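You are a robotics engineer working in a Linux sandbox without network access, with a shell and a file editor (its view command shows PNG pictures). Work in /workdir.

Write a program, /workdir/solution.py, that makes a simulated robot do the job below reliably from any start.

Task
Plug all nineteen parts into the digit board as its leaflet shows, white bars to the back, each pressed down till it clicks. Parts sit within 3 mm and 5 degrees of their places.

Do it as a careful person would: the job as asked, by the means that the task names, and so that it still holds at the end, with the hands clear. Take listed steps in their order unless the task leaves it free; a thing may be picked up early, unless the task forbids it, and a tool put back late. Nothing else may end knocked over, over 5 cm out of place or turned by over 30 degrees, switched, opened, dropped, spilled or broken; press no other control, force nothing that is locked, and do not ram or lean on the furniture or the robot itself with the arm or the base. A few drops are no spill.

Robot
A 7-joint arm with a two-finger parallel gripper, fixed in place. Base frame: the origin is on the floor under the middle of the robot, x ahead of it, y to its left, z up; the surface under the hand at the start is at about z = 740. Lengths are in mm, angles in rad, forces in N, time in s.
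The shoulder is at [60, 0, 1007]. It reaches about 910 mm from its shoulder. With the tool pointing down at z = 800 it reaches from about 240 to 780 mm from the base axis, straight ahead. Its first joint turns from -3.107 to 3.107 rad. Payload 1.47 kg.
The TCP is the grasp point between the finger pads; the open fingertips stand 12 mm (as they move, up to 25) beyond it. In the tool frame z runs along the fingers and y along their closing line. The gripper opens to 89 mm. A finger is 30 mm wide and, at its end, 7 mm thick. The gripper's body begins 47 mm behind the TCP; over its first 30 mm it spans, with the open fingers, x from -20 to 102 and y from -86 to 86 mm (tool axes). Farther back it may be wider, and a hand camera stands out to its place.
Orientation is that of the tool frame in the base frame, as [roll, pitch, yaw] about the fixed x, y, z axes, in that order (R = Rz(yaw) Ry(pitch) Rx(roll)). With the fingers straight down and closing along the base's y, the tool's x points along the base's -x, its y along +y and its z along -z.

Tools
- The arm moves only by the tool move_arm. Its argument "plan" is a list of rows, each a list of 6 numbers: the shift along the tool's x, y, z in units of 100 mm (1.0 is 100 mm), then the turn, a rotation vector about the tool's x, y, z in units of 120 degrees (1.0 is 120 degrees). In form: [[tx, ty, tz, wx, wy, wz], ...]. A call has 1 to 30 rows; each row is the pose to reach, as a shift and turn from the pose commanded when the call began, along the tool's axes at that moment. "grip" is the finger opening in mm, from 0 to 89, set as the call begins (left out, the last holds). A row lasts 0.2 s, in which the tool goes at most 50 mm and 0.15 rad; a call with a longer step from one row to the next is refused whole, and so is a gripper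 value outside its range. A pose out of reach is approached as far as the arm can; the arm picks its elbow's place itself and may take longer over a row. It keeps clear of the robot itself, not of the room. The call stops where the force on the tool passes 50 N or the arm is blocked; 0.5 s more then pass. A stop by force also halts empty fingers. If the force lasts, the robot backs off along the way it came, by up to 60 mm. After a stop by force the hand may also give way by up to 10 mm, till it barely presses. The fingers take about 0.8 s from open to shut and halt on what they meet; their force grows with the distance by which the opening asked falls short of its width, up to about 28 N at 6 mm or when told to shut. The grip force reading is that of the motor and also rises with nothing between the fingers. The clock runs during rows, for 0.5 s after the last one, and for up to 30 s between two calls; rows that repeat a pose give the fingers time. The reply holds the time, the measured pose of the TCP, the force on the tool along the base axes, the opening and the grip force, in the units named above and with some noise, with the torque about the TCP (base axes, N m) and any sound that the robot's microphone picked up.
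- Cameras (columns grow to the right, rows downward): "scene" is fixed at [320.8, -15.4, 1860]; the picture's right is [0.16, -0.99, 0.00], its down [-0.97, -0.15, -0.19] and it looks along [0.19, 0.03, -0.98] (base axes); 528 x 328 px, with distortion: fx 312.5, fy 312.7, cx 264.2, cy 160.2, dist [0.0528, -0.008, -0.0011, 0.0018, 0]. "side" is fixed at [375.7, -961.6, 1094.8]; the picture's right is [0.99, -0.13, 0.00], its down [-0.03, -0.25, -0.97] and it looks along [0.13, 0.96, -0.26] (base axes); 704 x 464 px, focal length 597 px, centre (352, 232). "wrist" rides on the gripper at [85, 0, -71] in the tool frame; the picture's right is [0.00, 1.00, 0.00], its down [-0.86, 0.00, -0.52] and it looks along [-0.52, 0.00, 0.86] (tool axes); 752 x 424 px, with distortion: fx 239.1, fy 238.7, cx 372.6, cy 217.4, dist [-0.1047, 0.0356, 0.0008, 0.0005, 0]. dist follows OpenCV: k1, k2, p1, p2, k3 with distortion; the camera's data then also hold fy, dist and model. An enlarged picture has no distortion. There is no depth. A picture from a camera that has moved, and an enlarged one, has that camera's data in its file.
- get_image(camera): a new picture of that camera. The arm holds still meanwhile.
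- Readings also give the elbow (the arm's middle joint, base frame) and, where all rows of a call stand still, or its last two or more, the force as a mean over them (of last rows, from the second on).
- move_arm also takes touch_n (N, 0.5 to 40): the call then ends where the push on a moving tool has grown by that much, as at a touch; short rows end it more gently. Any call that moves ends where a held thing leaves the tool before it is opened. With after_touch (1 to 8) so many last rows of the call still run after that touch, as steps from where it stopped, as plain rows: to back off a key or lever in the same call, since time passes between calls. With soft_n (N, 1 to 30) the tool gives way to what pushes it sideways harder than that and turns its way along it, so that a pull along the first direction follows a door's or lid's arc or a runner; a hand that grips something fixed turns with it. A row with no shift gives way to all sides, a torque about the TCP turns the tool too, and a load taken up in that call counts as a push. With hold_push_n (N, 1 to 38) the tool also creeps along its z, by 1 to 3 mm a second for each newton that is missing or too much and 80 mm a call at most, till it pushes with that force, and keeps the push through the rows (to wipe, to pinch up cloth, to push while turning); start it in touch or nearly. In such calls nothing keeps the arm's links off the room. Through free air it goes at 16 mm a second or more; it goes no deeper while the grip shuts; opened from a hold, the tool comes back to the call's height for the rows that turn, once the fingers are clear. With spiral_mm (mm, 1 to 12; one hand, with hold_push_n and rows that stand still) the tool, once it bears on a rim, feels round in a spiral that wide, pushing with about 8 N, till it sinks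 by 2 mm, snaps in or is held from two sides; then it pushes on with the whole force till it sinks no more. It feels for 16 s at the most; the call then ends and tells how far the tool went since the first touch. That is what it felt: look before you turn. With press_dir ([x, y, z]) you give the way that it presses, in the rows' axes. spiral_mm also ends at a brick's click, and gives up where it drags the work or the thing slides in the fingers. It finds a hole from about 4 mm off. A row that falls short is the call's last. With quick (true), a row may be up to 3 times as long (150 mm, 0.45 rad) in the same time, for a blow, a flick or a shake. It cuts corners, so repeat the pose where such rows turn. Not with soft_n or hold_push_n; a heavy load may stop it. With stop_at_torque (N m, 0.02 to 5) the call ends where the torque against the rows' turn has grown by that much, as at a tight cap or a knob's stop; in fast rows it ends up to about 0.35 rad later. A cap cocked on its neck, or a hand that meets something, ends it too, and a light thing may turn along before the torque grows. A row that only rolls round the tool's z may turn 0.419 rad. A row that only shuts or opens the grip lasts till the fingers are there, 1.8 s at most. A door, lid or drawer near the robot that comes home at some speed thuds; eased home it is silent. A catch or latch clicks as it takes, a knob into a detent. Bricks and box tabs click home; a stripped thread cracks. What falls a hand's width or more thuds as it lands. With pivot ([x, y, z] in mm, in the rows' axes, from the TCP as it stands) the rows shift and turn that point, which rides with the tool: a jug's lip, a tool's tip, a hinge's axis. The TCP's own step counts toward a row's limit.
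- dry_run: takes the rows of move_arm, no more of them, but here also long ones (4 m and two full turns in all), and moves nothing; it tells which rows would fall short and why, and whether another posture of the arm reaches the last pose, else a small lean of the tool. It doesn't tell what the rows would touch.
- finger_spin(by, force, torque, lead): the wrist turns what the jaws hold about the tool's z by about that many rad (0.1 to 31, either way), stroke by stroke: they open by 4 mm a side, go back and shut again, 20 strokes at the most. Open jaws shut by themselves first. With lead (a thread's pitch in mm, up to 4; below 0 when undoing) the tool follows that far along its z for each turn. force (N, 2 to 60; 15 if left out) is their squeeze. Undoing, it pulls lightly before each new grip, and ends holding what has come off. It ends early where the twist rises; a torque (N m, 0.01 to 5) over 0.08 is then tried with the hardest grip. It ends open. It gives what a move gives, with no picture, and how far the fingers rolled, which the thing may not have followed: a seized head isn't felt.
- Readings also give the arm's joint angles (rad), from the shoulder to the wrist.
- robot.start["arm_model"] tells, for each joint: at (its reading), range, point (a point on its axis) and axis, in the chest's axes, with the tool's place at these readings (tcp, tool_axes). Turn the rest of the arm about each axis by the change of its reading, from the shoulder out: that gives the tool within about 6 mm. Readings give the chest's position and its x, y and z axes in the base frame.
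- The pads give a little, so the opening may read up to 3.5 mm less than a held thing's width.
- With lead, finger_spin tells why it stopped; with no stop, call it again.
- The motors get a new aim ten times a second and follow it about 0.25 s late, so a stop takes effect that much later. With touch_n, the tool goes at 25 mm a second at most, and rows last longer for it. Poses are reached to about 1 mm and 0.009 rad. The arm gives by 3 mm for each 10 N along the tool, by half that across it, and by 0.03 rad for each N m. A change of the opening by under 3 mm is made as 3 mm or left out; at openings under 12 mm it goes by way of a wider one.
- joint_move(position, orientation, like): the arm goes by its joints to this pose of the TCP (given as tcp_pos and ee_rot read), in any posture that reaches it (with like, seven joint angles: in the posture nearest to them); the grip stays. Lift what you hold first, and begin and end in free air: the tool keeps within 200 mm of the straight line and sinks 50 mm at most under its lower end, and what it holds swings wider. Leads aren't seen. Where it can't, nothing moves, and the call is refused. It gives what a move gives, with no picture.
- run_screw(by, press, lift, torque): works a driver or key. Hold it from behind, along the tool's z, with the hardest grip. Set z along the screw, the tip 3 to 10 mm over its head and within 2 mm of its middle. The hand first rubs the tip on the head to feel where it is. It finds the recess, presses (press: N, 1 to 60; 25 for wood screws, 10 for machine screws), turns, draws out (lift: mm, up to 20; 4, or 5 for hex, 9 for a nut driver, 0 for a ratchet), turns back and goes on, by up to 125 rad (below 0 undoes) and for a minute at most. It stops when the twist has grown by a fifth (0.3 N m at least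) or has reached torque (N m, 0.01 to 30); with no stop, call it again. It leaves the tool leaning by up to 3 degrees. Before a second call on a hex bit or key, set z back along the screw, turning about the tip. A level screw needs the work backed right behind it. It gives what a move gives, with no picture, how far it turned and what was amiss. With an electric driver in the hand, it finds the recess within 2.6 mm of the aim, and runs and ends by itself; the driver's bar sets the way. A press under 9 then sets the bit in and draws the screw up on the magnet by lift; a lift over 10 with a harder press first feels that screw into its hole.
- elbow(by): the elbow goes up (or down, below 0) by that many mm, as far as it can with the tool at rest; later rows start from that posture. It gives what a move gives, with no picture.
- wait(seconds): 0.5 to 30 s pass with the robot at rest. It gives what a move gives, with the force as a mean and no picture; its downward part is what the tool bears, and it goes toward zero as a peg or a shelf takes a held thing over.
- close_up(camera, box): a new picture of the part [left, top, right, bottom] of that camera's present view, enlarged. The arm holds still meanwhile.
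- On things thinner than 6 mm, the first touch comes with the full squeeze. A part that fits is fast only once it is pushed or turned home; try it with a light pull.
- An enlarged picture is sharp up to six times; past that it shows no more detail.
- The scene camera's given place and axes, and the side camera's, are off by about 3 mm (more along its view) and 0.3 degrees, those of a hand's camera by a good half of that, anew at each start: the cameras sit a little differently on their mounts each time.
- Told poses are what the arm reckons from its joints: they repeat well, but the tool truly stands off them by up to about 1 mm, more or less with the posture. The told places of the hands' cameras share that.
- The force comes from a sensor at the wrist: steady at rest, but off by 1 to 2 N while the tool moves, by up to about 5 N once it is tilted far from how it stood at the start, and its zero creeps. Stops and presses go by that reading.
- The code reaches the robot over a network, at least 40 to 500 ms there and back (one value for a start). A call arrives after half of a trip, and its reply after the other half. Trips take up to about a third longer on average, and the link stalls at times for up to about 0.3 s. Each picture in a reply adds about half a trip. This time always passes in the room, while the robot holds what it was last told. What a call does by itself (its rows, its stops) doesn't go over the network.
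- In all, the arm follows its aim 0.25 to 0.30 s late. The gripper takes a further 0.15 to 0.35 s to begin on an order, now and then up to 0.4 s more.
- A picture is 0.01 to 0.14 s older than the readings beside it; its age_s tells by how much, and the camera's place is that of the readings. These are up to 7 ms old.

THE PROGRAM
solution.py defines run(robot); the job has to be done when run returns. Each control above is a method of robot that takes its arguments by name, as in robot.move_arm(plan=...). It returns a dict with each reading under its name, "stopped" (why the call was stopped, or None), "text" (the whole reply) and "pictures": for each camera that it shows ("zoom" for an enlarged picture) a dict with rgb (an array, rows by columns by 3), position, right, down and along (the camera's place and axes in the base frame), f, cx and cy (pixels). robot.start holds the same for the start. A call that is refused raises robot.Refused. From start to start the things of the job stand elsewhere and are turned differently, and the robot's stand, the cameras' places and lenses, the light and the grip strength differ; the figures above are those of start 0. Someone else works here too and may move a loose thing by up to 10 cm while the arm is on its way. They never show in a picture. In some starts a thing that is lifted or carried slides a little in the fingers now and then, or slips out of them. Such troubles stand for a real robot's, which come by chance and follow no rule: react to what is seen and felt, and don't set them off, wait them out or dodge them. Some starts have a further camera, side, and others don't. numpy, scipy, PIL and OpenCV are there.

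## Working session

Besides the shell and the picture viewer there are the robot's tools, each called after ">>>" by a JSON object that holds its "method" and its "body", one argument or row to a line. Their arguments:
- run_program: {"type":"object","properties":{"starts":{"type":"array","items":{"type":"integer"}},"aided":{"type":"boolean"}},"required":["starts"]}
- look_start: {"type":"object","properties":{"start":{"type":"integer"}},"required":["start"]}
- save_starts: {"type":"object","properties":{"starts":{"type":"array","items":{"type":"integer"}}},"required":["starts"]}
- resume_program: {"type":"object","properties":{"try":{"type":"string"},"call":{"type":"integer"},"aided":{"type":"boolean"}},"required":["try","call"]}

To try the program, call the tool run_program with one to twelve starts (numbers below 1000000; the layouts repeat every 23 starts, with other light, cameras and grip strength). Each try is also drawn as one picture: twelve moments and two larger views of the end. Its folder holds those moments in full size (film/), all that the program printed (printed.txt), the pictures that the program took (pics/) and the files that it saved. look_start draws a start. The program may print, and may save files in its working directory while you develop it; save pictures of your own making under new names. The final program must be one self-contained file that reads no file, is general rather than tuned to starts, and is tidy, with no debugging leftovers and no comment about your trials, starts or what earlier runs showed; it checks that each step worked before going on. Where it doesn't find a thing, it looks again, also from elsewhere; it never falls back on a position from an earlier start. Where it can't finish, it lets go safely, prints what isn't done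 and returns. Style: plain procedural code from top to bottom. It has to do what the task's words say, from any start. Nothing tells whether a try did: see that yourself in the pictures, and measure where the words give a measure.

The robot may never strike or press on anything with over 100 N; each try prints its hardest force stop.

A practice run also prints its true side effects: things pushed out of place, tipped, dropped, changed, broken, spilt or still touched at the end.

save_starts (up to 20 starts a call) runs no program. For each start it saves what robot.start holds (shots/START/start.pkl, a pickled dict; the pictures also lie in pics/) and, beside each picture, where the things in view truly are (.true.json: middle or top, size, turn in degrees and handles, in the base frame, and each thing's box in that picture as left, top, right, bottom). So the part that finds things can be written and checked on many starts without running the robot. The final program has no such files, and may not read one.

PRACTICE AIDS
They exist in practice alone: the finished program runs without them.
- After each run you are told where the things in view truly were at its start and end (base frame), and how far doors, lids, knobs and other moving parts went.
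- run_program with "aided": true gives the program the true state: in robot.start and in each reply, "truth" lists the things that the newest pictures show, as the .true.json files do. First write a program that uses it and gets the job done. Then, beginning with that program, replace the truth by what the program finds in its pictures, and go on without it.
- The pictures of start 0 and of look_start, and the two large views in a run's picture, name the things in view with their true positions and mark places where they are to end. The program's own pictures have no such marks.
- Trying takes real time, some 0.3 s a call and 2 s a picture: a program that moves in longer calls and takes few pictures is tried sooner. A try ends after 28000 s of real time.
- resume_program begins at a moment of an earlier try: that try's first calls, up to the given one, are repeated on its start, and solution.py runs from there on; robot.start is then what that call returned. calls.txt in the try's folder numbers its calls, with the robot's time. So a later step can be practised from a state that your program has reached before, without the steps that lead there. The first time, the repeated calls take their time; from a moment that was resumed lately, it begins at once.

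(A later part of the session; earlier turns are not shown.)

View /workdir/pics/a.png

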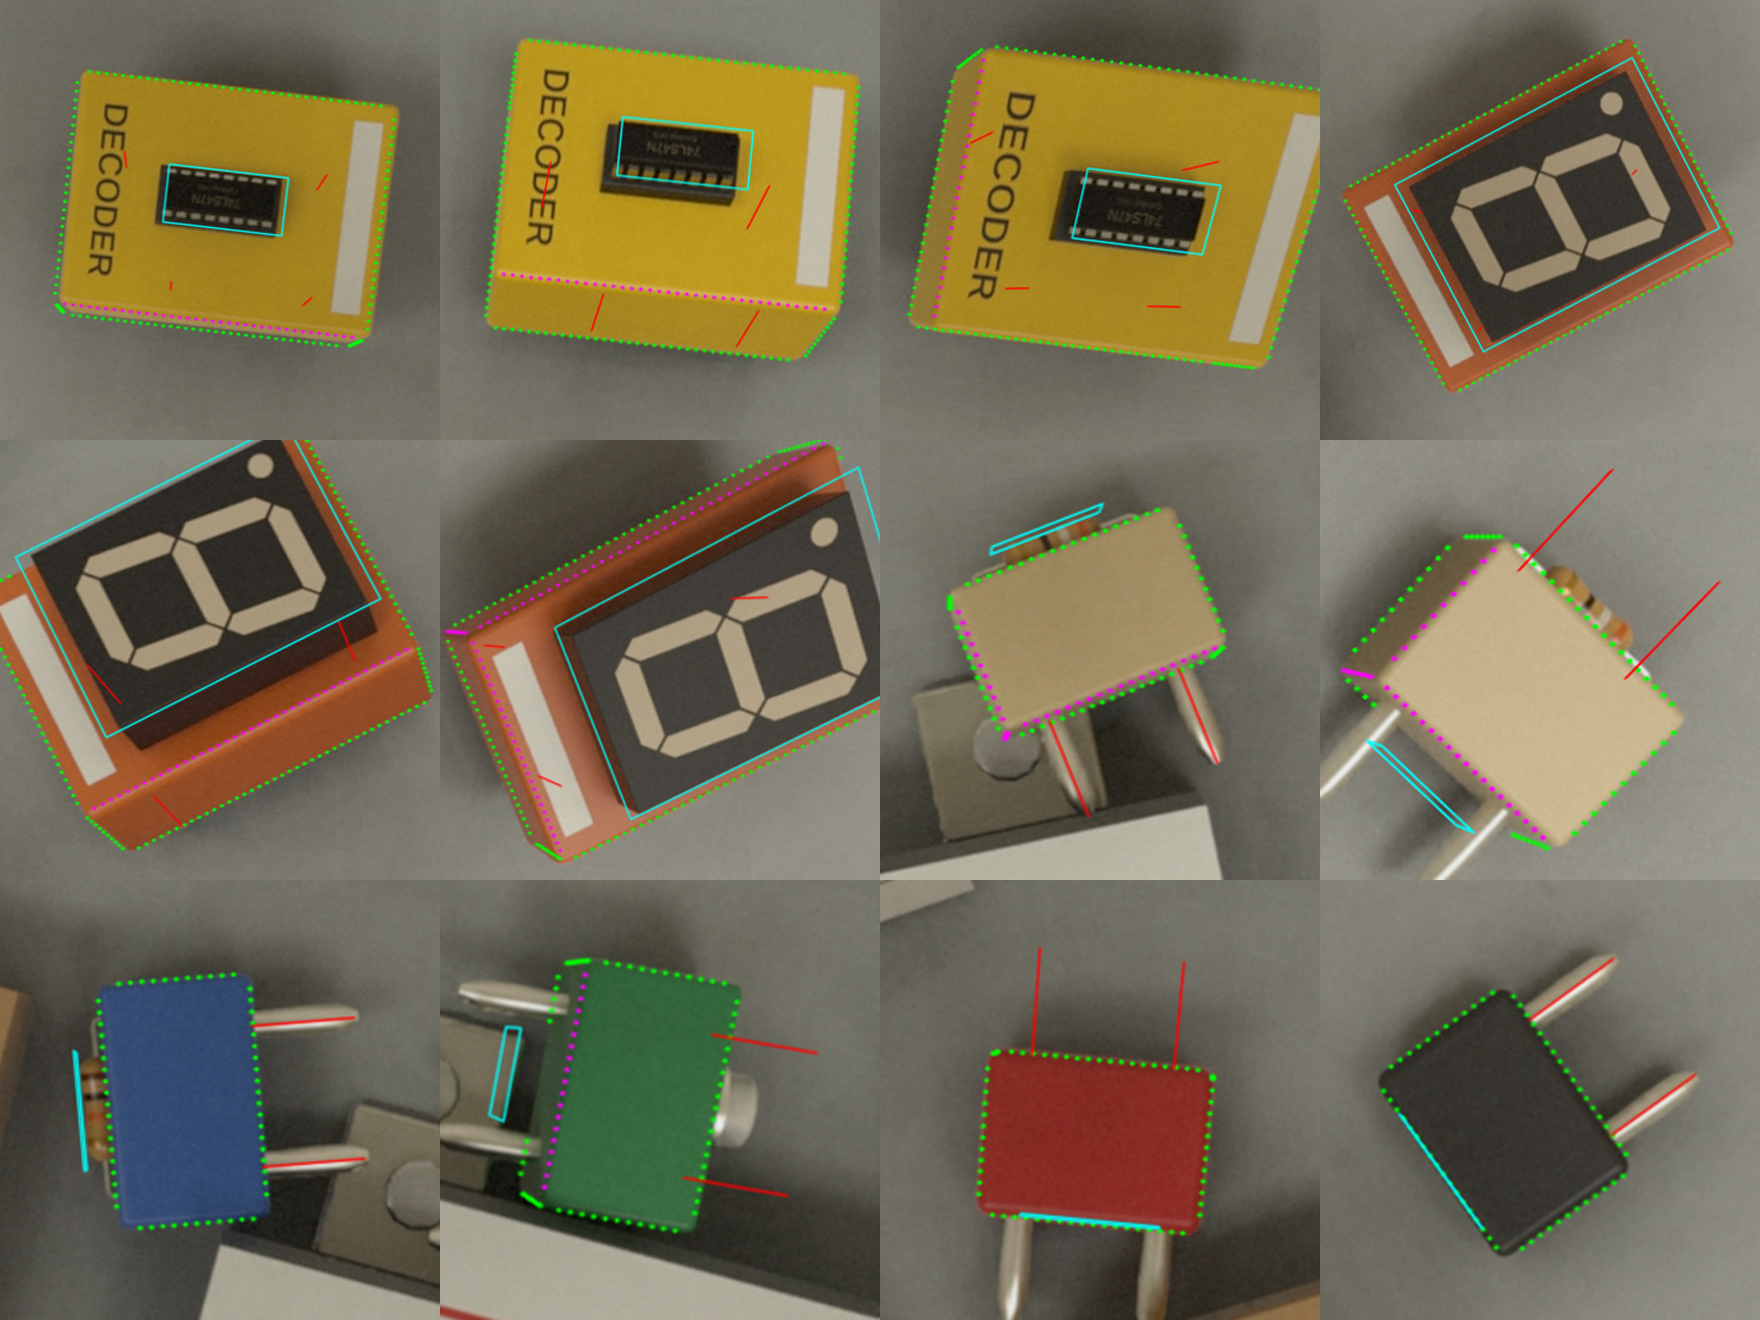

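```bash
cd /workdir && ls -la . src dev && cat src/10_head.py src/20_pictures.py src/30_fit.py
```

```text
.:
total 40
drwxr-xr-x  8 agent agent 4096 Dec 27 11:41 .
drwxr-xr-x 22 root  root  4096 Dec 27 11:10 ..
drwxr-xr-x  2 agent agent 4096 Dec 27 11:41 dev
drwxr-xr-x  2 agent agent 4096 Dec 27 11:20 pics
drwxr-xr-x 19 agent agent 4096 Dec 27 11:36 runs
drwxr-xr-x 25 agent agent 4096 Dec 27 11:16 shots
-rw-r--r--  1 agent agent 4753 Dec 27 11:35 solution.py
drwxr-xr-x  2 agent agent 4096 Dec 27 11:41 src
drwxr-xr-x  3 agent agent 4096 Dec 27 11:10 start0

dev:
total 72
drwxr-xr-x 2 agent agent 4096 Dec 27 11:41 .
drwxr-xr-x 8 agent agent 4096 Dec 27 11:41 ..
-rw-r--r-- 1 agent agent 1266 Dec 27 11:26 a1.py
-rw-r--r-- 1 agent agent  200 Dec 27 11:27 a2.py
-rw-r--r-- 1 agent agent 3321 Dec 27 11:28 a3.py
-rw-r--r-- 1 agent agent 1085 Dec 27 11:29 a4.py
-rw-r--r-- 1 agent agent  695 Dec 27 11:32 a5.py
-rw-r--r-- 1 agent agent  993 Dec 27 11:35 a6.py
-rw-r--r-- 1 agent agent  854 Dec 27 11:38 a7.py
-rw-r--r-- 1 agent agent 1972 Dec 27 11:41 a8.py
-rw-r--r-- 1 agent agent 2902 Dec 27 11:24 base.py
-rw-r--r-- 1 agent agent  412 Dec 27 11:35 data.py
-rw-r--r-- 1 agent agent 1057 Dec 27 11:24 e1.py
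-rw-r--r-- 1 agent agent  557 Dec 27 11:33 e2.py
-rw-r--r-- 1 agent agent 1851 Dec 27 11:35 e3.py
-rw-r--r-- 1 agent agent 1250 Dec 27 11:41 lib.py
-rw-r--r-- 1 agent agent  895 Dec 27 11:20 mont.py
-rw-r--r-- 1 agent agent  267 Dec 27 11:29 truth.py

src:
total 28
drwxr-xr-x 2 agent agent 4096 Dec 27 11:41 .
drwxr-xr-x 8 agent agent 4096 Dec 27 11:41 ..
-rw-r--r-- 1 agent agent 5209 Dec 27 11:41 10_head.py
-rw-r--r-- 1 agent agent 3145 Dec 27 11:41 20_pictures.py
-rw-r--r-- 1 agent agent 4782 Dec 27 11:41 30_fit.py
"""Plug the nineteen parts into the digit board in the leaflet's order.

Lengths are in mm. A pose is a 4 x 4 matrix. A part's frame has its origin in the middle of the
body's underside, z away from the pins and y along the pair of pins; plugged in, it has the axes of
the board, whose x points to the back and whose y points to the left.
"""
from itertools import product
from types import SimpleNamespace

import cv2
import numpy as np
from scipy.optimize import least_squares
from scipy.spatial.transform import Rotation

# The kit: body size, pins, and the box of what sits on top (middle x, length, width, height).
PAIR = [(0, -9.5), (0, 9.5)]
KINDS = {
    "display": ((62, 44, 18), [(22, -14), (22, 14), (-22, 0)], (-4, 48, 34, 8)),
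    "decoder": ((58, 42, 21), [(20, -12), (20, 12), (-8, -12), (-20, 12)], (0, 21, 10, 5)),
    "beige": ((14, 32, 20), PAIR, (0, 5, 16, 4)),
    "green": ((18, 32, 20), PAIR, (0, 12, 12, 6)),
    "blue": ((14, 32, 20), PAIR, (0, 5, 16, 4)),
    "black": ((12, 30, 20), PAIR, (0, 2, 19, 0.3)),
    "red": ((12, 30, 20), PAIR, (0, 2, 19, 0.3)),
}
PIN_LENGTH, PIN_RADIUS, BEVEL = 14.0, 2.0, 0.8

# The leaflet's steps: which part goes where on the board. Columns are filled from the back.
PLACES = (
    [("display", 0, -118), ("decoder", 0, 22)]
    + [("beige", x, -46) for x in range(84, -85, -28)]
    + [("green", x, 84) for x in range(63, -64, -42)]
    + [("blue", x, 138) for x in range(63, -64, -42)]
    + [("black", -72, 22), ("red", 72, 22)]
)
SOCKETS = np.array([(x + a, y + b, 0) for kind, x, y in PLACES for a, b in KINDS[kind][1]], float)
BOARD_SIZE, RACK_SIZE = np.array([224.0, 331.0, 20.0]), np.array([262.0, 118.0, 16.0])
TABLE_GUESS = 740.0

# What the program knows of the arm and the bench.
arm = SimpleNamespace()
bench = SimpleNamespace()


# ---------------------------------------------------------------- geometry

def turn(axis, degrees):
    return Rotation.from_euler(axis, degrees, degrees=True).as_matrix()


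def pose(rotation=np.eye(3), position=(0, 0, 0)):
    """One pose, or a stack of them where the arguments are stacks."""
    rotation, position = np.asarray(rotation, float), np.asarray(position, float)
    result = np.zeros(np.broadcast_shapes(rotation.shape[:-2], position.shape[:-1]) + (4, 4))
    result[..., :3, :3], result[..., :3, 3], result[..., 3, 3] = rotation, position, 1
    return result


def shifted(frame, by):
    return pose(position=by) @ frame


def carry(frame, points):
    """Points given in a frame, expressed in that frame's parent."""
    return np.asarray(points, float) @ np.swapaxes(frame[..., :3, :3], -1, -2) + (
        frame[:3, 3] if frame.ndim == 2 else frame[..., None, :3, 3])


def nudged(frame, step, about=(0, 0, 0)):
    """The frame shifted by step[:3] and turned by step[3:] round a point, all in its own axes."""
    step = np.asarray(step, float)
    rotation = Rotation.from_rotvec(step[..., 3:].reshape(-1, 3)).as_matrix().reshape(step.shape[:-1] + (3, 3))
    return frame @ pose(rotation, step[..., :3] + about - rotation @ np.asarray(about, float))


def angle_between(a, b):
    trace = np.einsum("...ij,...ij->...", a[..., :3, :3], b[..., :3, :3])
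    return np.degrees(np.arccos(np.clip((trace - 1) / 2, -1, 1)))


def unit(vectors):
    return vectors / (np.linalg.norm(vectors, axis=-1, keepdims=True) + 1e-9)


def box_faces(low, high, spacing, inset=0.0):
    """Points on the six faces of a box, with their normals and the area that each stands for."""
    low, high = np.array(low, float), np.array(high, float)
    counts = np.maximum(np.ceil((high - low) / spacing), 1).astype(int)
    cells = (high - low) / counts
    ticks = [a + (np.arange(n) + 0.5) * c if inset else np.linspace(a, b, n + 1)
             for a, b, n, c in zip(low, high, counts, cells)]
    rows = []
    for axis, side in product(range(3), (-1, 1)):
        lines = [[high[k] if side > 0 else low[k]] if k == axis else ticks[k] for k in range(3)]
        rows += [(*point, *(side * np.eye(3)[axis]), cells.prod() / cells[axis]) for point in product(*lines)]
    rows = np.array(rows)
    return rows[:, :3], rows[:, 3:6], rows[:, 6]


def hidden(points, eye, boxes):
    """Which points have one of the boxes (frame, low corner, high corner) between them and the eye."""
    result = np.zeros(points.shape[:-1], bool)
    for frame, low, high in boxes:
        back = np.linalg.inv(frame)
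        start = carry(back, points)
        way = carry(back, eye) - start + 1e-9
        a, b = (low - start) / way, (high - start) / way
        enter, leave = np.minimum(a, b).max(-1), np.maximum(a, b).min(-1)
        result |= (enter < leave) & (leave > 0) & (enter < 1)
    return result


def body_box(kind):
    length, width, height = KINDS[kind][0]
    return np.array([-length / 2, -width / 2, 0]), np.array([length / 2, width / 2, height])


def top_box(kind):
    middle, length, width, height = KINDS[kind][2]
    base = KINDS[kind][0][2]
    return np.array([middle - length / 2, -width / 2, base]), np.array([middle + length / 2, width / 2, base + height])


def body_middle(kind):
    return np.array([0, 0, KINDS[kind][0][2] / 2])


def is_large(kind):
    return len(KINDS[kind][1]) > 2


# ---------------------------------------------------------------- pictures

def make_view(picture):
    """A picture with its camera's place, corrected by the calibration, and its colour measures."""
    axes = Rotation.from_matrix(np.column_stack([picture[k] for k in ("right", "down", "along")])).as_matrix()
    told = pose(axes, picture["position"])
    return SimpleNamespace(rgb=np.asarray(picture["rgb"], np.float32), told=told, frame=told @ arm.camera_error,
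                           focal=picture["f"], centre=np.array([picture["cx"], picture["cy"]]), maps={})


def project(view, points):
    local = (points - view.frame[:3, 3]) @ view.frame[:3, :3]
    return local[..., :2] / np.maximum(local[..., 2:], 1) * view.focal + view.centre


def on_level(view, pixels, height):
    """Where the rays through these pixels meet a level plane."""
    flat = (np.asarray(pixels, float) - view.centre) / view.focal
    rays = np.concatenate([flat, np.ones_like(flat[..., :1])], -1) @ view.frame[:3, :3].T
    return view.frame[:3, 3] + rays * ((height - view.frame[2, 3]) / rays[..., 2:])


def in_picture(view, pixels, margin=1):
    return ((pixels >= margin) & (pixels <= np.array(view.rgb.shape[1::-1]) - 1 - margin)).all(-1)


def sample(image, pixels):
    """The image's values at any array of places, interpolated."""
    flat = np.clip(pixels.reshape(-1, 2), -9, 9999).astype(np.float32)
    grid = np.pad(flat, ((0, 1024 - len(flat) % 1024), (0, 0))).reshape(-1, 1024, 2)
    values = cv2.remap(image, grid, None, cv2.INTER_LINEAR, borderMode=cv2.BORDER_REPLICATE)
    return values.reshape((-1,) + image.shape[2:])[:len(flat)].reshape(pixels.shape[:-1] + image.shape[2:])


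def log_colour(view):
    """The logarithm of each channel, relative to the board's white."""
    if "log" not in view.maps:
        view.maps["log"] = np.log(cv2.GaussianBlur(view.rgb, (0, 0), 0.9) / bench.white + 0.03).astype(np.float32)
    return view.maps["log"]


def colour_map(view, name):
    """From 0 to 1, how much each pixel looks like the named material."""
    if name not in view.maps:
        logs = log_colour(view)
        red, warm = logs[..., 0] - logs[..., 1], logs[..., 1] - logs[..., 2]
        rust = red - warm / 2
        light = logs.max(-1) - np.percentile(logs[::4, ::4].max(-1), 65)
        grey = 0.3 - np.hypot(red, warm)
        margins = {
            "display": [(rust - 0.27) / 0.1, (warm - 0.25 * red) / 0.1],
            "decoder": [(warm - 0.55) / 0.15, (-0.1 - rust) / 0.06],
            "beige": [(warm - 0.15) / 0.06, (0.028 - rust) / 0.04, (rust + 0.12) / 0.06, (light + 1.3) / 0.3],
            "green": [(-0.22 - red) / 0.15, (warm - 0.08) / 0.1],
            "blue": [(-0.22 - warm) / 0.12, (0.6 * red - warm) / 0.1],
            "red": [(red - 0.45) / 0.2, (0.25 * red - warm) / 0.1],
            "black": [(-0.62 - light) / 0.25, grey / 0.1],
            "wood": [(warm - 0.2) / 0.06, (rust - 0.025) / 0.04, (0.27 - rust) / 0.1],
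            "neutral": [(grey - 0.12) / 0.08],
        }[name]
        view.maps[name] = np.clip(0.5 + np.min(margins, 0), 0, 1).astype(np.float32)
    return view.maps[name]


# ---------------------------------------------------------------- the pose of a part

def coverage(kind, poses, views, spacing=4.0):
    """For each pose, how much of the body's image has its colour (-1 to 1, in typical body areas)."""
    points, normals, areas = box_faces(*body_box(kind), spacing, inset=True)
    low, high = top_box(kind)
    areas = areas * ~((normals[:, 2] > 0) & (points >= low - 0.5).all(1) & (points <= high + 0.5).all(1))
    placed, facing = carry(poses, points), normals @ np.swapaxes(poses[:, :3, :3], 1, 2)
    total = 0
    for view in views:
        eye, pixels = view.frame[:3, 3], project(view, placed)
        weights = areas * np.maximum((facing * unit(eye - placed)).sum(-1), 0) * in_picture(view, pixels)
        votes = 2 * sample(colour_map(view, kind), pixels) - 1
        total = total + (weights * np.where(hidden(placed, eye, view.screens), -0.1, votes)).sum(-1)
    return total / len(views) / (areas.sum() / 4)


def outline(kind, frame, view):
    """Points on the body's visible edges: place, direction across the edge, and whether on the silhouette."""
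    low, high = body_box(kind)
    eye = carry(np.linalg.inv(frame), view.frame[:3, 3])
    rows = []
    for along, first, second in product(range(3), (-1, 1), (-1, 1)):
        one, two = first * np.eye(3)[(along + 1) % 3], second * np.eye(3)[(along + 2) % 3]
        corner = np.where(one + two > 0, high - BEVEL, low + BEVEL)
        for at in np.arange(low[along] + 2, high[along] - 1.9, 1.5):
            corner[along] = at
            sight = unit(eye - corner)
            a, b = one @ sight, two @ sight
            if min(a, b) > 0.06:
                rows.append((*(corner + BEVEL * unit(one + two)), *unit(b * one - a * two), 0))
            elif min(a, b) <= 0 < max(a, b):
                across = unit(abs(b) * one + abs(a) * two)
                rows.append((*(corner + BEVEL * across), *across, 1))
    rows = np.array(rows)
    placed = carry(frame, rows[:, :3])
    top_low, top_high = top_box(kind)
    seen = ~hidden(placed, view.frame[:3, 3], view.screens + [(frame, top_low + (-1, -1, 0.5), top_high + (1, 1, 0.5))])
    rows = rows[seen & in_picture(view, project(view, placed), 4)]
    return rows[:, :3], rows[:, 3:6], rows[:, 6] > 0


def find_edges(kind, frame, view, reach):
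    """Looks across each outline point, up to reach mm, for the edge in the picture."""
    points, across, outer = outline(kind, frame, view)
    pixels = project(view, carry(frame, points))
    per_mm = (project(view, carry(frame, points + 0.1 * across)) - pixels) * 10
    scale = view.focal / np.linalg.norm(frame[:3, 3] - view.frame[:3, 3])
    step = max(0.1, 0.5 / scale)
    wide = int(round(max(0.7, 2 / scale) / step))
    offsets = np.arange(-int(reach / step) - wide - 1, int(reach / step) + wide + 2) * step
    lines = pixels[:, None] + per_mm[:, None] * offsets[:, None]
    colours, inside = np.exp(sample(log_colour(view), lines) / 2), sample(colour_map(view, kind), lines)
    slope = np.linalg.norm(colours[:, wide + 1:1 - wide] - colours[:, wide - 1:-1 - wide], axis=-1) / (step * scale)
    before, after = inside[:, :-2 * wide], inside[:, 2 * wide:]
    fits = np.where(outer[:, None], before * (1.15 - after), np.minimum(before, after))
    offsets = offsets[wide:-wide]
    best = np.argmax((slope * fits * np.exp(-(offsets / reach) ** 2))[:, 1:-1], 1) + 1
    index = np.arange(len(points))
    a, b, c = slope[index, best - 1], slope[index, best], slope[index, best + 1]
    found = offsets[best] + step * np.clip((a - c) / np.minimum(2 * (a - 2 * b + c), -1e-9), -1, 1)
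    weights = np.clip(b * fits[index, best] / 0.02, 0, 1) ** 2 * np.where(outer, 1, 0.3)
    return points, across, outer, found, weights


def refine(kind, frame, views, slack=(5, 5, 5, 0.3, 0.3, 0.3), reaches=(2.5, 1.5, 1.0, 0.6, 0.6)):
    """Moves the pose till the outline lies on the pictures' edges; also tells what share of it does."""
    middle, moved = body_middle(kind), np.zeros(6)
    stiffness = np.diag(1 / np.square(slack))
    for reach in reaches:
        normal, pull, hits, count = stiffness.copy(), -stiffness @ moved, 0, 1
        for view in views:
            points, across, outer, found, weights = find_edges(kind, frame, view, reach)
            hits += (outer & (weights > 0.1) & (abs(found) < 0.4)).sum()
            count += outer.sum()
            jacobian = np.hstack([across, np.cross(points - middle, across)])
            weights = weights / (1 + (found / (0.3 * reach)) ** 2) ** 2 / 0.4 ** 2
            normal += jacobian.T * weights @ jacobian
            pull += jacobian.T @ (weights * found)
        step = np.linalg.solve(normal, pull)
        frame, moved = nudged(frame, step, middle), moved + step
    return frame, hits / count
```

```bash
cd /workdir && cat dev/lib.py dev/base.py dev/truth.py dev/data.py dev/mont.py; echo ------; cat dev/e3.py; echo -----; cat dev/a3.py; echo ----; cat dev/a8.py
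```

```text
import glob,os,sys,time
sys.path.insert(0,'/workdir/dev')
for _f in sorted(glob.glob('/workdir/src/*.py')): exec(compile(open(_f).read(),_f,'exec'))
from data import load, zooms
from mont import mont
from truth import truth
np.set_printoptions(suppress=True,precision=2,linewidth=160)
def draw(view,kind,frame,im=None,col=(0,255,0)):
    if im is None: im=(255*(view.rgb[...,::-1]/255)**.7).astype(np.uint8).copy()
    pts,ac,outer=outline(kind,frame,view)
    for p,o in zip(project(view,carry(frame,pts)),outer): cv2.circle(im,tuple((p*16).round().astype(int)),14,col if o else (255,0,255),-1,cv2.LINE_AA,4)
    for x,y in KINDS[kind][1]:
        a,b=project(view,carry(frame,[[x,y,0],[x,y,-PIN_LENGTH]])); cv2.line(im,tuple((a*16).astype(int)),tuple((b*16).astype(int)),(0,0,255),1,cv2.LINE_AA,4)
    lo,hi=top_box(kind); q=project(view,carry(frame,[[lo[0],lo[1],hi[2]],[lo[0],hi[1],hi[2]],[hi[0],hi[1],hi[2]],[hi[0],lo[1],hi[2]]]))
    cv2.polylines(im,[(q*16).astype(np.int32)],True,(255,255,0),1,cv2.LINE_AA,4)
    return im
def crop(im,view,kind,frame,mm=45):
    c=project(view,carry(frame,[0,0,5.])); s=view.focal/np.linalg.norm(frame[:3,3]-view.frame[:3,3]); h=int(mm*s)
    return cv2.getRectSubPix(im,(2*h,2*h),(float(c[0]),float(c[1])))
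import numpy as np, cv2, pickle
from scipy.spatial.transform import Rotation as Rot
def rot(axis, deg): return Rot.from_euler(axis, deg, degrees=True).as_matrix()
def frame(R=np.eye(3), p=(0,0,0)):
    T=np.eye(4); T[:3,:3]=R; T[:3,3]=p; return T
DOWN=np.diag([1.,-1,-1])   # camera on far side
ARM={}
def setup(robot):
    m=robot.start['arm_model']; c=np.array(robot.start['chest position'])
    ARM.update(at=np.array(m['at']),lo=np.array(m['range'])[:,0],hi=np.array(m['range'])[:,1],pt=np.array(m['point'])+c,ax=np.array(m['axis'])/np.linalg.norm(m['axis'],axis=1)[:,None],
      tool=frame(Rot.from_matrix(np.array(m['tool_axes']).T).as_matrix(),np.array(m['tcp'])+c))
def fk(q):
    R=np.eye(3);p=np.zeros(3);P=[];A=[]
    Rs=Rot.from_rotvec(ARM['ax']*(q-ARM['at'])[:,None]).as_matrix()
    for a,o,Ri in zip(ARM['ax'],ARM['pt'],Rs):
        P.append(R@o+p);A.append(R@a); p=p+R@(o-Ri@o); R=R@Ri
    return frame(R,p)@ARM['tool'],np.array(P),np.array(A)
def ik(T,q):
    q=np.array(q,float)
    for i in range(80):
        F,P,A=fk(q)
        e=np.r_[(T[:3,3]-F[:3,3])/300,Rot.from_matrix(T[:3,:3]@F[:3,:3].T).as_rotvec()]
        if np.abs(e).max()<3e-4: return q
        J=np.vstack([np.cross(A,F[:3,3]-P).T/300,A.T]); W=np.array([1,1,.05,1,1,1,1])
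        d=W*(J.T@np.linalg.solve((J*W)@J.T+1e-4*np.eye(6),e))
        q=np.clip(q+d*min(1,.4/np.abs(d).max()),ARM['lo']+.1,ARM['hi']-.1)
    return None
def posture(T):
    az=np.arctan2(T[1,3],T[0,3]); best=None
    for j7 in (0,2,-2):
        q=ik(T,[az,0,0,1.3,0,1.2,j7])
        if q is not None and (best is None or abs(q[4])+2*abs(q[2])<abs(best[4])+2*abs(best[2])): best=q
    return best
S={}
def told(r): return frame(Rot.from_euler('xyz',r['ee_rot']).as_matrix(),r['tcp_pos'])
def show(r): print(r['t'],r['tcp_pos'],np.round(np.degrees(r['ee_rot']),1),r['joint angles'],r['ft_force'],r['width'],r['stopped'])
def jm(robot,T):
    q=posture(T)
    r=robot.joint_move(position=T[:3,3].tolist(),orientation=Rot.from_matrix(T[:3,:3]).as_euler('xyz').tolist(),like=q.tolist())
    S['T']=T; show(r); return r
def go(robot,T,step=45,**kw):
    D=np.linalg.inv(S['T'])@T; d=D[:3,3]; w=Rot.from_matrix(D[:3,:3]).as_rotvec()
    n=int(max(np.ceil(np.linalg.norm(d)/step),np.ceil(np.linalg.norm(w)/.14),1))
    r=robot.move_arm(plan=[(np.r_[d/100,w/(2*np.pi/3)]*(i+1)/n).tolist() for i in range(n)],**kw)
    S['T']=T if not r['stopped'] else told(r); show(r); return r
def grip(robot,w):
    r=robot.move_arm(plan=[[0]*6],grip=w); show(r); return r
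def proj(c,P):
    d=np.atleast_2d(P)-c['position']; z=d@c['along']
    return np.c_[d@c['right']/z*c['f']+c['cx'],d@c['down']/z*c['f']+c['cy']]
def zoom_at(robot,name,c,P,half):
    u,v=proj(c,P)[0]; h,w=c['rgb'].shape[:2]; hh=half*h/w; u=np.clip(u,half,w-half); v=np.clip(v,hh,h-hh)
    return robot.close_up(camera=name,box=[int(u-half),int(v-hh),int(u+half),int(v+hh)])['pictures']['zoom']
import json,os,numpy as np
def truth(s):
    seen={}
    for c in ['scene','wrist','side']:
        f=f'/workdir/shots/{s%23}/pics/000_{c}.true.json'
        for t in json.load(open(f))['things']: seen[(t['name'],tuple(t['centre']))]=t
    return list(seen.values())
import glob,json,cv2,numpy as np
from types import SimpleNamespace as NS
def load(f):
    c=json.load(open(f[:-4]+'.json')); c['rgb']=cv2.imread(f)[...,::-1].copy()
    for k in ('position','right','down','along'): c[k]=np.array(c[k])
    c['file']=f
    return c
def zooms(run): return [load(f) for f in sorted(glob.glob(f'/workdir/runs/{run}/pics/*zoom.png'),key=lambda f:int(f.split('/')[-1].split('_')[0]))]
import sys, cv2, numpy as np
def mont(files, out, cols=2, w=752, rot=False):
    ims=[]
    for f in files:
        im=cv2.imread(f) if isinstance(f,str) else f
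        if rot: im=im[::-1,::-1]
        s=w/im.shape[1]; im=cv2.resize(im,None,fx=s,fy=s,interpolation=cv2.INTER_AREA if s<1 else cv2.INTER_CUBIC)
        if isinstance(f,str):
            im=im.copy(); cv2.putText(im,'/'.join(f.split('/')[-3:])[-34:],(3,14),0,0.45,(0,255,255),1)
        ims.append(im)
    rows=[]
    for i in range(0,len(ims),cols):
        r=ims[i:i+cols]; h=max(x.shape[0] for x in r)
        row=np.zeros((h,w*cols,3),np.uint8)
        for j,x in enumerate(r): row[:x.shape[0],j*w:j*w+min(w,x.shape[1])]=x[:,:w]
        rows.append(row)
    cv2.imwrite(out,np.vstack(rows))
if __name__=='__main__':
    a=sys.argv[1:]
    rot='-r' in a; a=[x for x in a if x!='-r']
    mont(a[3:],a[0],int(a[1]),int(a[2]),rot)
------
def aim(c0,Rc,pc,P,half):
    d=Rc.T@(P-pc); x,y=d[0]/d[2],d[1]/d[2]; r=x*x+y*y; s=1-.1047*r+.0356*r*r
    u,v=x*s*239.1+372.6,y*s*238.7+217.4; hh=half*424/752
    u=np.clip(u,half,752-half); v=np.clip(v,hh,424-hh)
    return [int(u-half),int(v-hh),int(u+half),int(v+hh)]
def run(robot):
    setup(robot); w=robot.start['pictures']['wrist']
    M=np.linalg.inv(told(robot.start))@frame(np.c_[w['right'],w['down'],w['along']],w['position'])
    tr=robot.start['truth']; 
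    if isinstance(tr,dict): tr=[t for v in tr.values() for t in (v['things'] if isinstance(v,dict) else v)]
    seen={}
    for t in tr: seen[tuple(t['centre'])]=t
    L=list(seen.values())
    if abs(robot.start['tcp_pos'][0]-369.4)<.5:
        L+=[dict(name='red',centre=[745,-212,747],tilt=0,size=[30,0,0],foot_top_z=[740,750]),dict(name='black',centre=[540,-365,747],tilt=0,size=[30,0,0],foot_top_z=[740,750])]
    n=0
    for t in L:
        big=t['size'][0]>40
        odd=big or t['tilt']!=90 or t['foot_top_z'][1]-t['foot_top_z'][0]!=t['size'][1]
        if not odd:
            n+=1
            if n%4: continue
        P=np.array(t['centre'],float)
        for off,tilt in (((0,0,215),25),((-120,0,190),35),((60,70,200),10)):
            pc=P+off; pc[0]=min(pc[0],765); az=np.degrees(np.arctan2(P[1],P[0]-60))
            for tl in (tilt,40):
                R=rot('z',az)@rot('y',-tl)@DOWN; T=frame(R,pc-R@M[:3,3]); q=posture(T)
                if q is not None: break
            if q is None: continue
            try: robot.joint_move(position=T[:3,3].tolist(),orientation=Rot.from_matrix(T[:3,:3]).as_euler('xyz').tolist(),like=q.tolist())
            except robot.Refused as e: print('refused',e,q); continue
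            C=T@M
            robot.close_up(camera='wrist',box=aim(w,C[:3,:3],C[:3,3],P,90))
        with open('list.txt','a') as f: f.write(repr(t)+'\n')
-----
import sys; sys.path.insert(0,'dev')
from base import *
from scipy.optimize import least_squares
from scipy import ndimage as ni
np.set_printoptions(suppress=True,precision=2,linewidth=150)
out=pickle.load(open('runs/007_start0/e1.pkl','rb'))
V=[o[4] for o in out[12:20]]
def holes(c,r):
    g=c['rgb'].max(2).astype(np.float32)
    k=int(r*4)|1
    bg=cv2.morphologyEx(cv2.GaussianBlur(g,(0,0),1),cv2.MORPH_CLOSE,cv2.getStructuringElement(cv2.MORPH_ELLIPSE,(k+4,k+4)))
    d=cv2.GaussianBlur(g,(0,0),.7)/bg
    n,L,st,ce=cv2.connectedComponentsWithStats((d<.42).astype(np.uint8))
    o=[]
    for i in range(1,n):
        w,h,a=st[i,2:]
        if 1.2*r*r<a<7*r*r and max(w,h)<1.5*min(w,h) and a>.6*w*h: o.append((*ce[i],np.sqrt(a/np.pi)))
    return np.array(o)
def back(c,uv,z):
    d=np.outer((uv[:,0]-c['cx'])/c['f'],c['right'])+np.outer((uv[:,1]-c['cy'])/c['f'],c['down'])+c['along']
    return c['position']+d*((z-c['position'][2])/d[:,2])[:,None]
pts=[];obs=[]
for k,c in enumerate(V):
    h=holes(c,2.2*c['f']/(c['position'][2]-762)); P=back(c,h,762)
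    for p,u in zip(P,h):
        d=[np.linalg.norm(p-q) for q in pts]
        if d and min(d)<7: j=int(np.argmin(d))
        else: j=len(pts); pts.append(p)
        obs.append((k,j,u[0],u[1],u[2]/c['f']*(c['position'][2]-762)))
obs=np.array(obs); pts=np.array(pts); K=obs[:,0].astype(int); J=obs[:,1].astype(int)
Rc=np.array([np.c_[c['right'],c['down'],c['along']] for c in V]); Pc=np.array([c['position'] for c in V])
F=np.array([[c['f'],c['cx'],c['cy']] for c in V])
rack=(np.abs(pts[:,1]-10)>175)
def res(x):
    P=np.c_[x[8:].reshape(-1,2),np.where(rack,x[7],x[6])]
    d=np.einsum('nij,ni->nj',Rc[K],P[J]-Pc[K]); d=(d-x[:3])@Rot.from_rotvec(x[3:6]).as_matrix()
    return np.r_[(d[:,:2]/d[:,2:]*F[K,:1]+F[K,1:]-obs[:,2:4]).ravel(),x[:3]/2*.5,x[3:6]/.003*.5]
s=least_squares(res,np.r_[np.zeros(6),762,762,pts[:,:2].ravel()],loss='soft_l1',f_scale=.5)
print(s.x[:3],np.degrees(s.x[3:6]),s.x[6:8]); r=res(s.x)[:-6].reshape(-1,2)
for k in range(8): print(k,r[K==k].mean(0),r[K==k].std(0))
P=s.x[8:].reshape(-1,2)
for j in np.lexsort((P[:,0],np.round(P[:,1]/4))): print(P[j],(J==j).sum(),obs[J==j,4].mean().round(2))
Rm=Rot.from_rotvec(s.x[3:6]).as_matrix()
def ortho(k,z,x0,x1,y0,y1,sc):
    c=V[k]; X,Y=np.meshgrid(np.arange(x1,x0,-1/sc),np.arange(y1,y0,-1/sc),indexing='ij')
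    P=np.stack([X+588.8,Y+10.3,0*X+z],-1); d=((P-Pc[k])@Rc[k]-s.x[:3])@Rm
    uv=(d[...,:2]/d[...,2:]*F[k,0]+F[k,1:]).astype(np.float32)
    im=cv2.remap(c['rgb'][...,::-1].copy(),uv[...,0],uv[...,1],cv2.INTER_LINEAR)
    im=(255*(im/255.)**.7).astype(np.uint8)
    for v in range(-500,500,10):
        col=(0,0,255) if v%50==0 else (255,200,0)
        y=int(round((x1-v)*sc)); x=int(round((y1-v)*sc))
        for yy in range(-500,500,10):
            cv2.circle(im,(int(round((y1-yy)*sc)),y),1,col if yy%50==0 else (255,200,0),-1)
        if v%20==0: cv2.putText(im,str(v),(x-10,10),0,.35,(255,255,255)); cv2.putText(im,str(v),(0,y+3),0,.35,(255,255,255))
    return im
from mont import mont
mont([ortho(3,760.3,40,160,60,220,4),ortho(2,760.3,40,160,-220,-60,4),ortho(5,756,40,160,170,330,4),ortho(4,756,40,160,-340,-180,4),
ortho(6,760.3,-150,-30,70,230,4),ortho(7,756,-150,-30,-260,-100,4),ortho(6,742,-170,-50,70,230,4),ortho(0,740,100,250,-210,210,640/420)],'pics/a.png',3,640)
----
exec(open('/workdir/dev/lib.py').read())
arm.camera_error=pose(Rotation.from_rotvec(np.radians([-.05,.03,-.08])).as_matrix(),[.68,-.54,.12]); bench.white=np.array([140,136,118.])
V=[make_view(c) for c in zooms('009_start0')]
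for v in V: v.screens=[]
rng=np.random.default_rng(0)
def flat(kind,c,yaw):
    if is_large(kind): return pose(turn('z',yaw),[c[0],c[1],740+PIN_LENGTH])
    R=turn('z',yaw)@turn('y',90); return pose(R,np.array([c[0],c[1],740+KINDS[kind][0][0]/2])-R@body_middle(kind))
ims=[]
for kind,c,idx,y0 in [('decoder',(803,309),[0,1,2],-74),('display',(652,-377),[3,4,5],86),('beige',(723,-145),[8,9,10],None),('beige',(369,-155),[14],None),('blue',(720,180),[15,16,17],None),('green',(720,129),[15,16,17],None),('red',(745,-212),[18,19,20],None),('black',(540,-365),[21,22,23],None)]:
    vs=[V[i] for i in idx]
    P=np.array([flat(kind,np.array(c)+(dx,dy),y) for dx in range(-10,11,2) for dy in range(-10,11,2) for y in (range(0,180,10) if y0 is None else [y0])])
    s=coverage(kind,P,vs); T=P[np.argmax(s)]
    if kind in('beige','blue','red') and len(idx)>1 or kind=='green': pass
    for it in range(6):
        T,h=refine(kind,T,vs)
        # size fit
        J=[];r=[];w=[]
        for v in vs:
            pts,ac,outer,found,wt=find_edges(kind,T,v,1.5); m=pts-body_middle(kind)
            J.append(np.hstack([ac,np.cross(m,ac),ac*m/np.array(KINDS[kind][0])])); r.append(found); w.append(wt/(1+(found/.3)**2))
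        J=np.vstack(J);r=np.hstack(r);w=np.hstack(w)
        if len(idx)>1:
            d=np.linalg.solve(J.T*w@J+1e-3*np.eye(9),J.T@(w*r)); k=KINDS[kind]; T=nudged(T,d[:6],body_middle(kind)); T=T@pose(position=[0,0,-d[8]/2]); KINDS[kind]=(tuple(np.array(k[0])+d[6:]),k[1],k[2])
    print(kind,s.max().round(2),round(h,2),np.array(KINDS[kind][0]),carry(T,body_middle(kind)),T[:3,2],T[:3,1])
    for v in vs[:3 if is_large(kind) else 1]: ims.append(crop(draw(v,kind,T),v,kind,T,45 if is_large(kind) else 30))
mont(ims,'pics/a.png',4,440)
```

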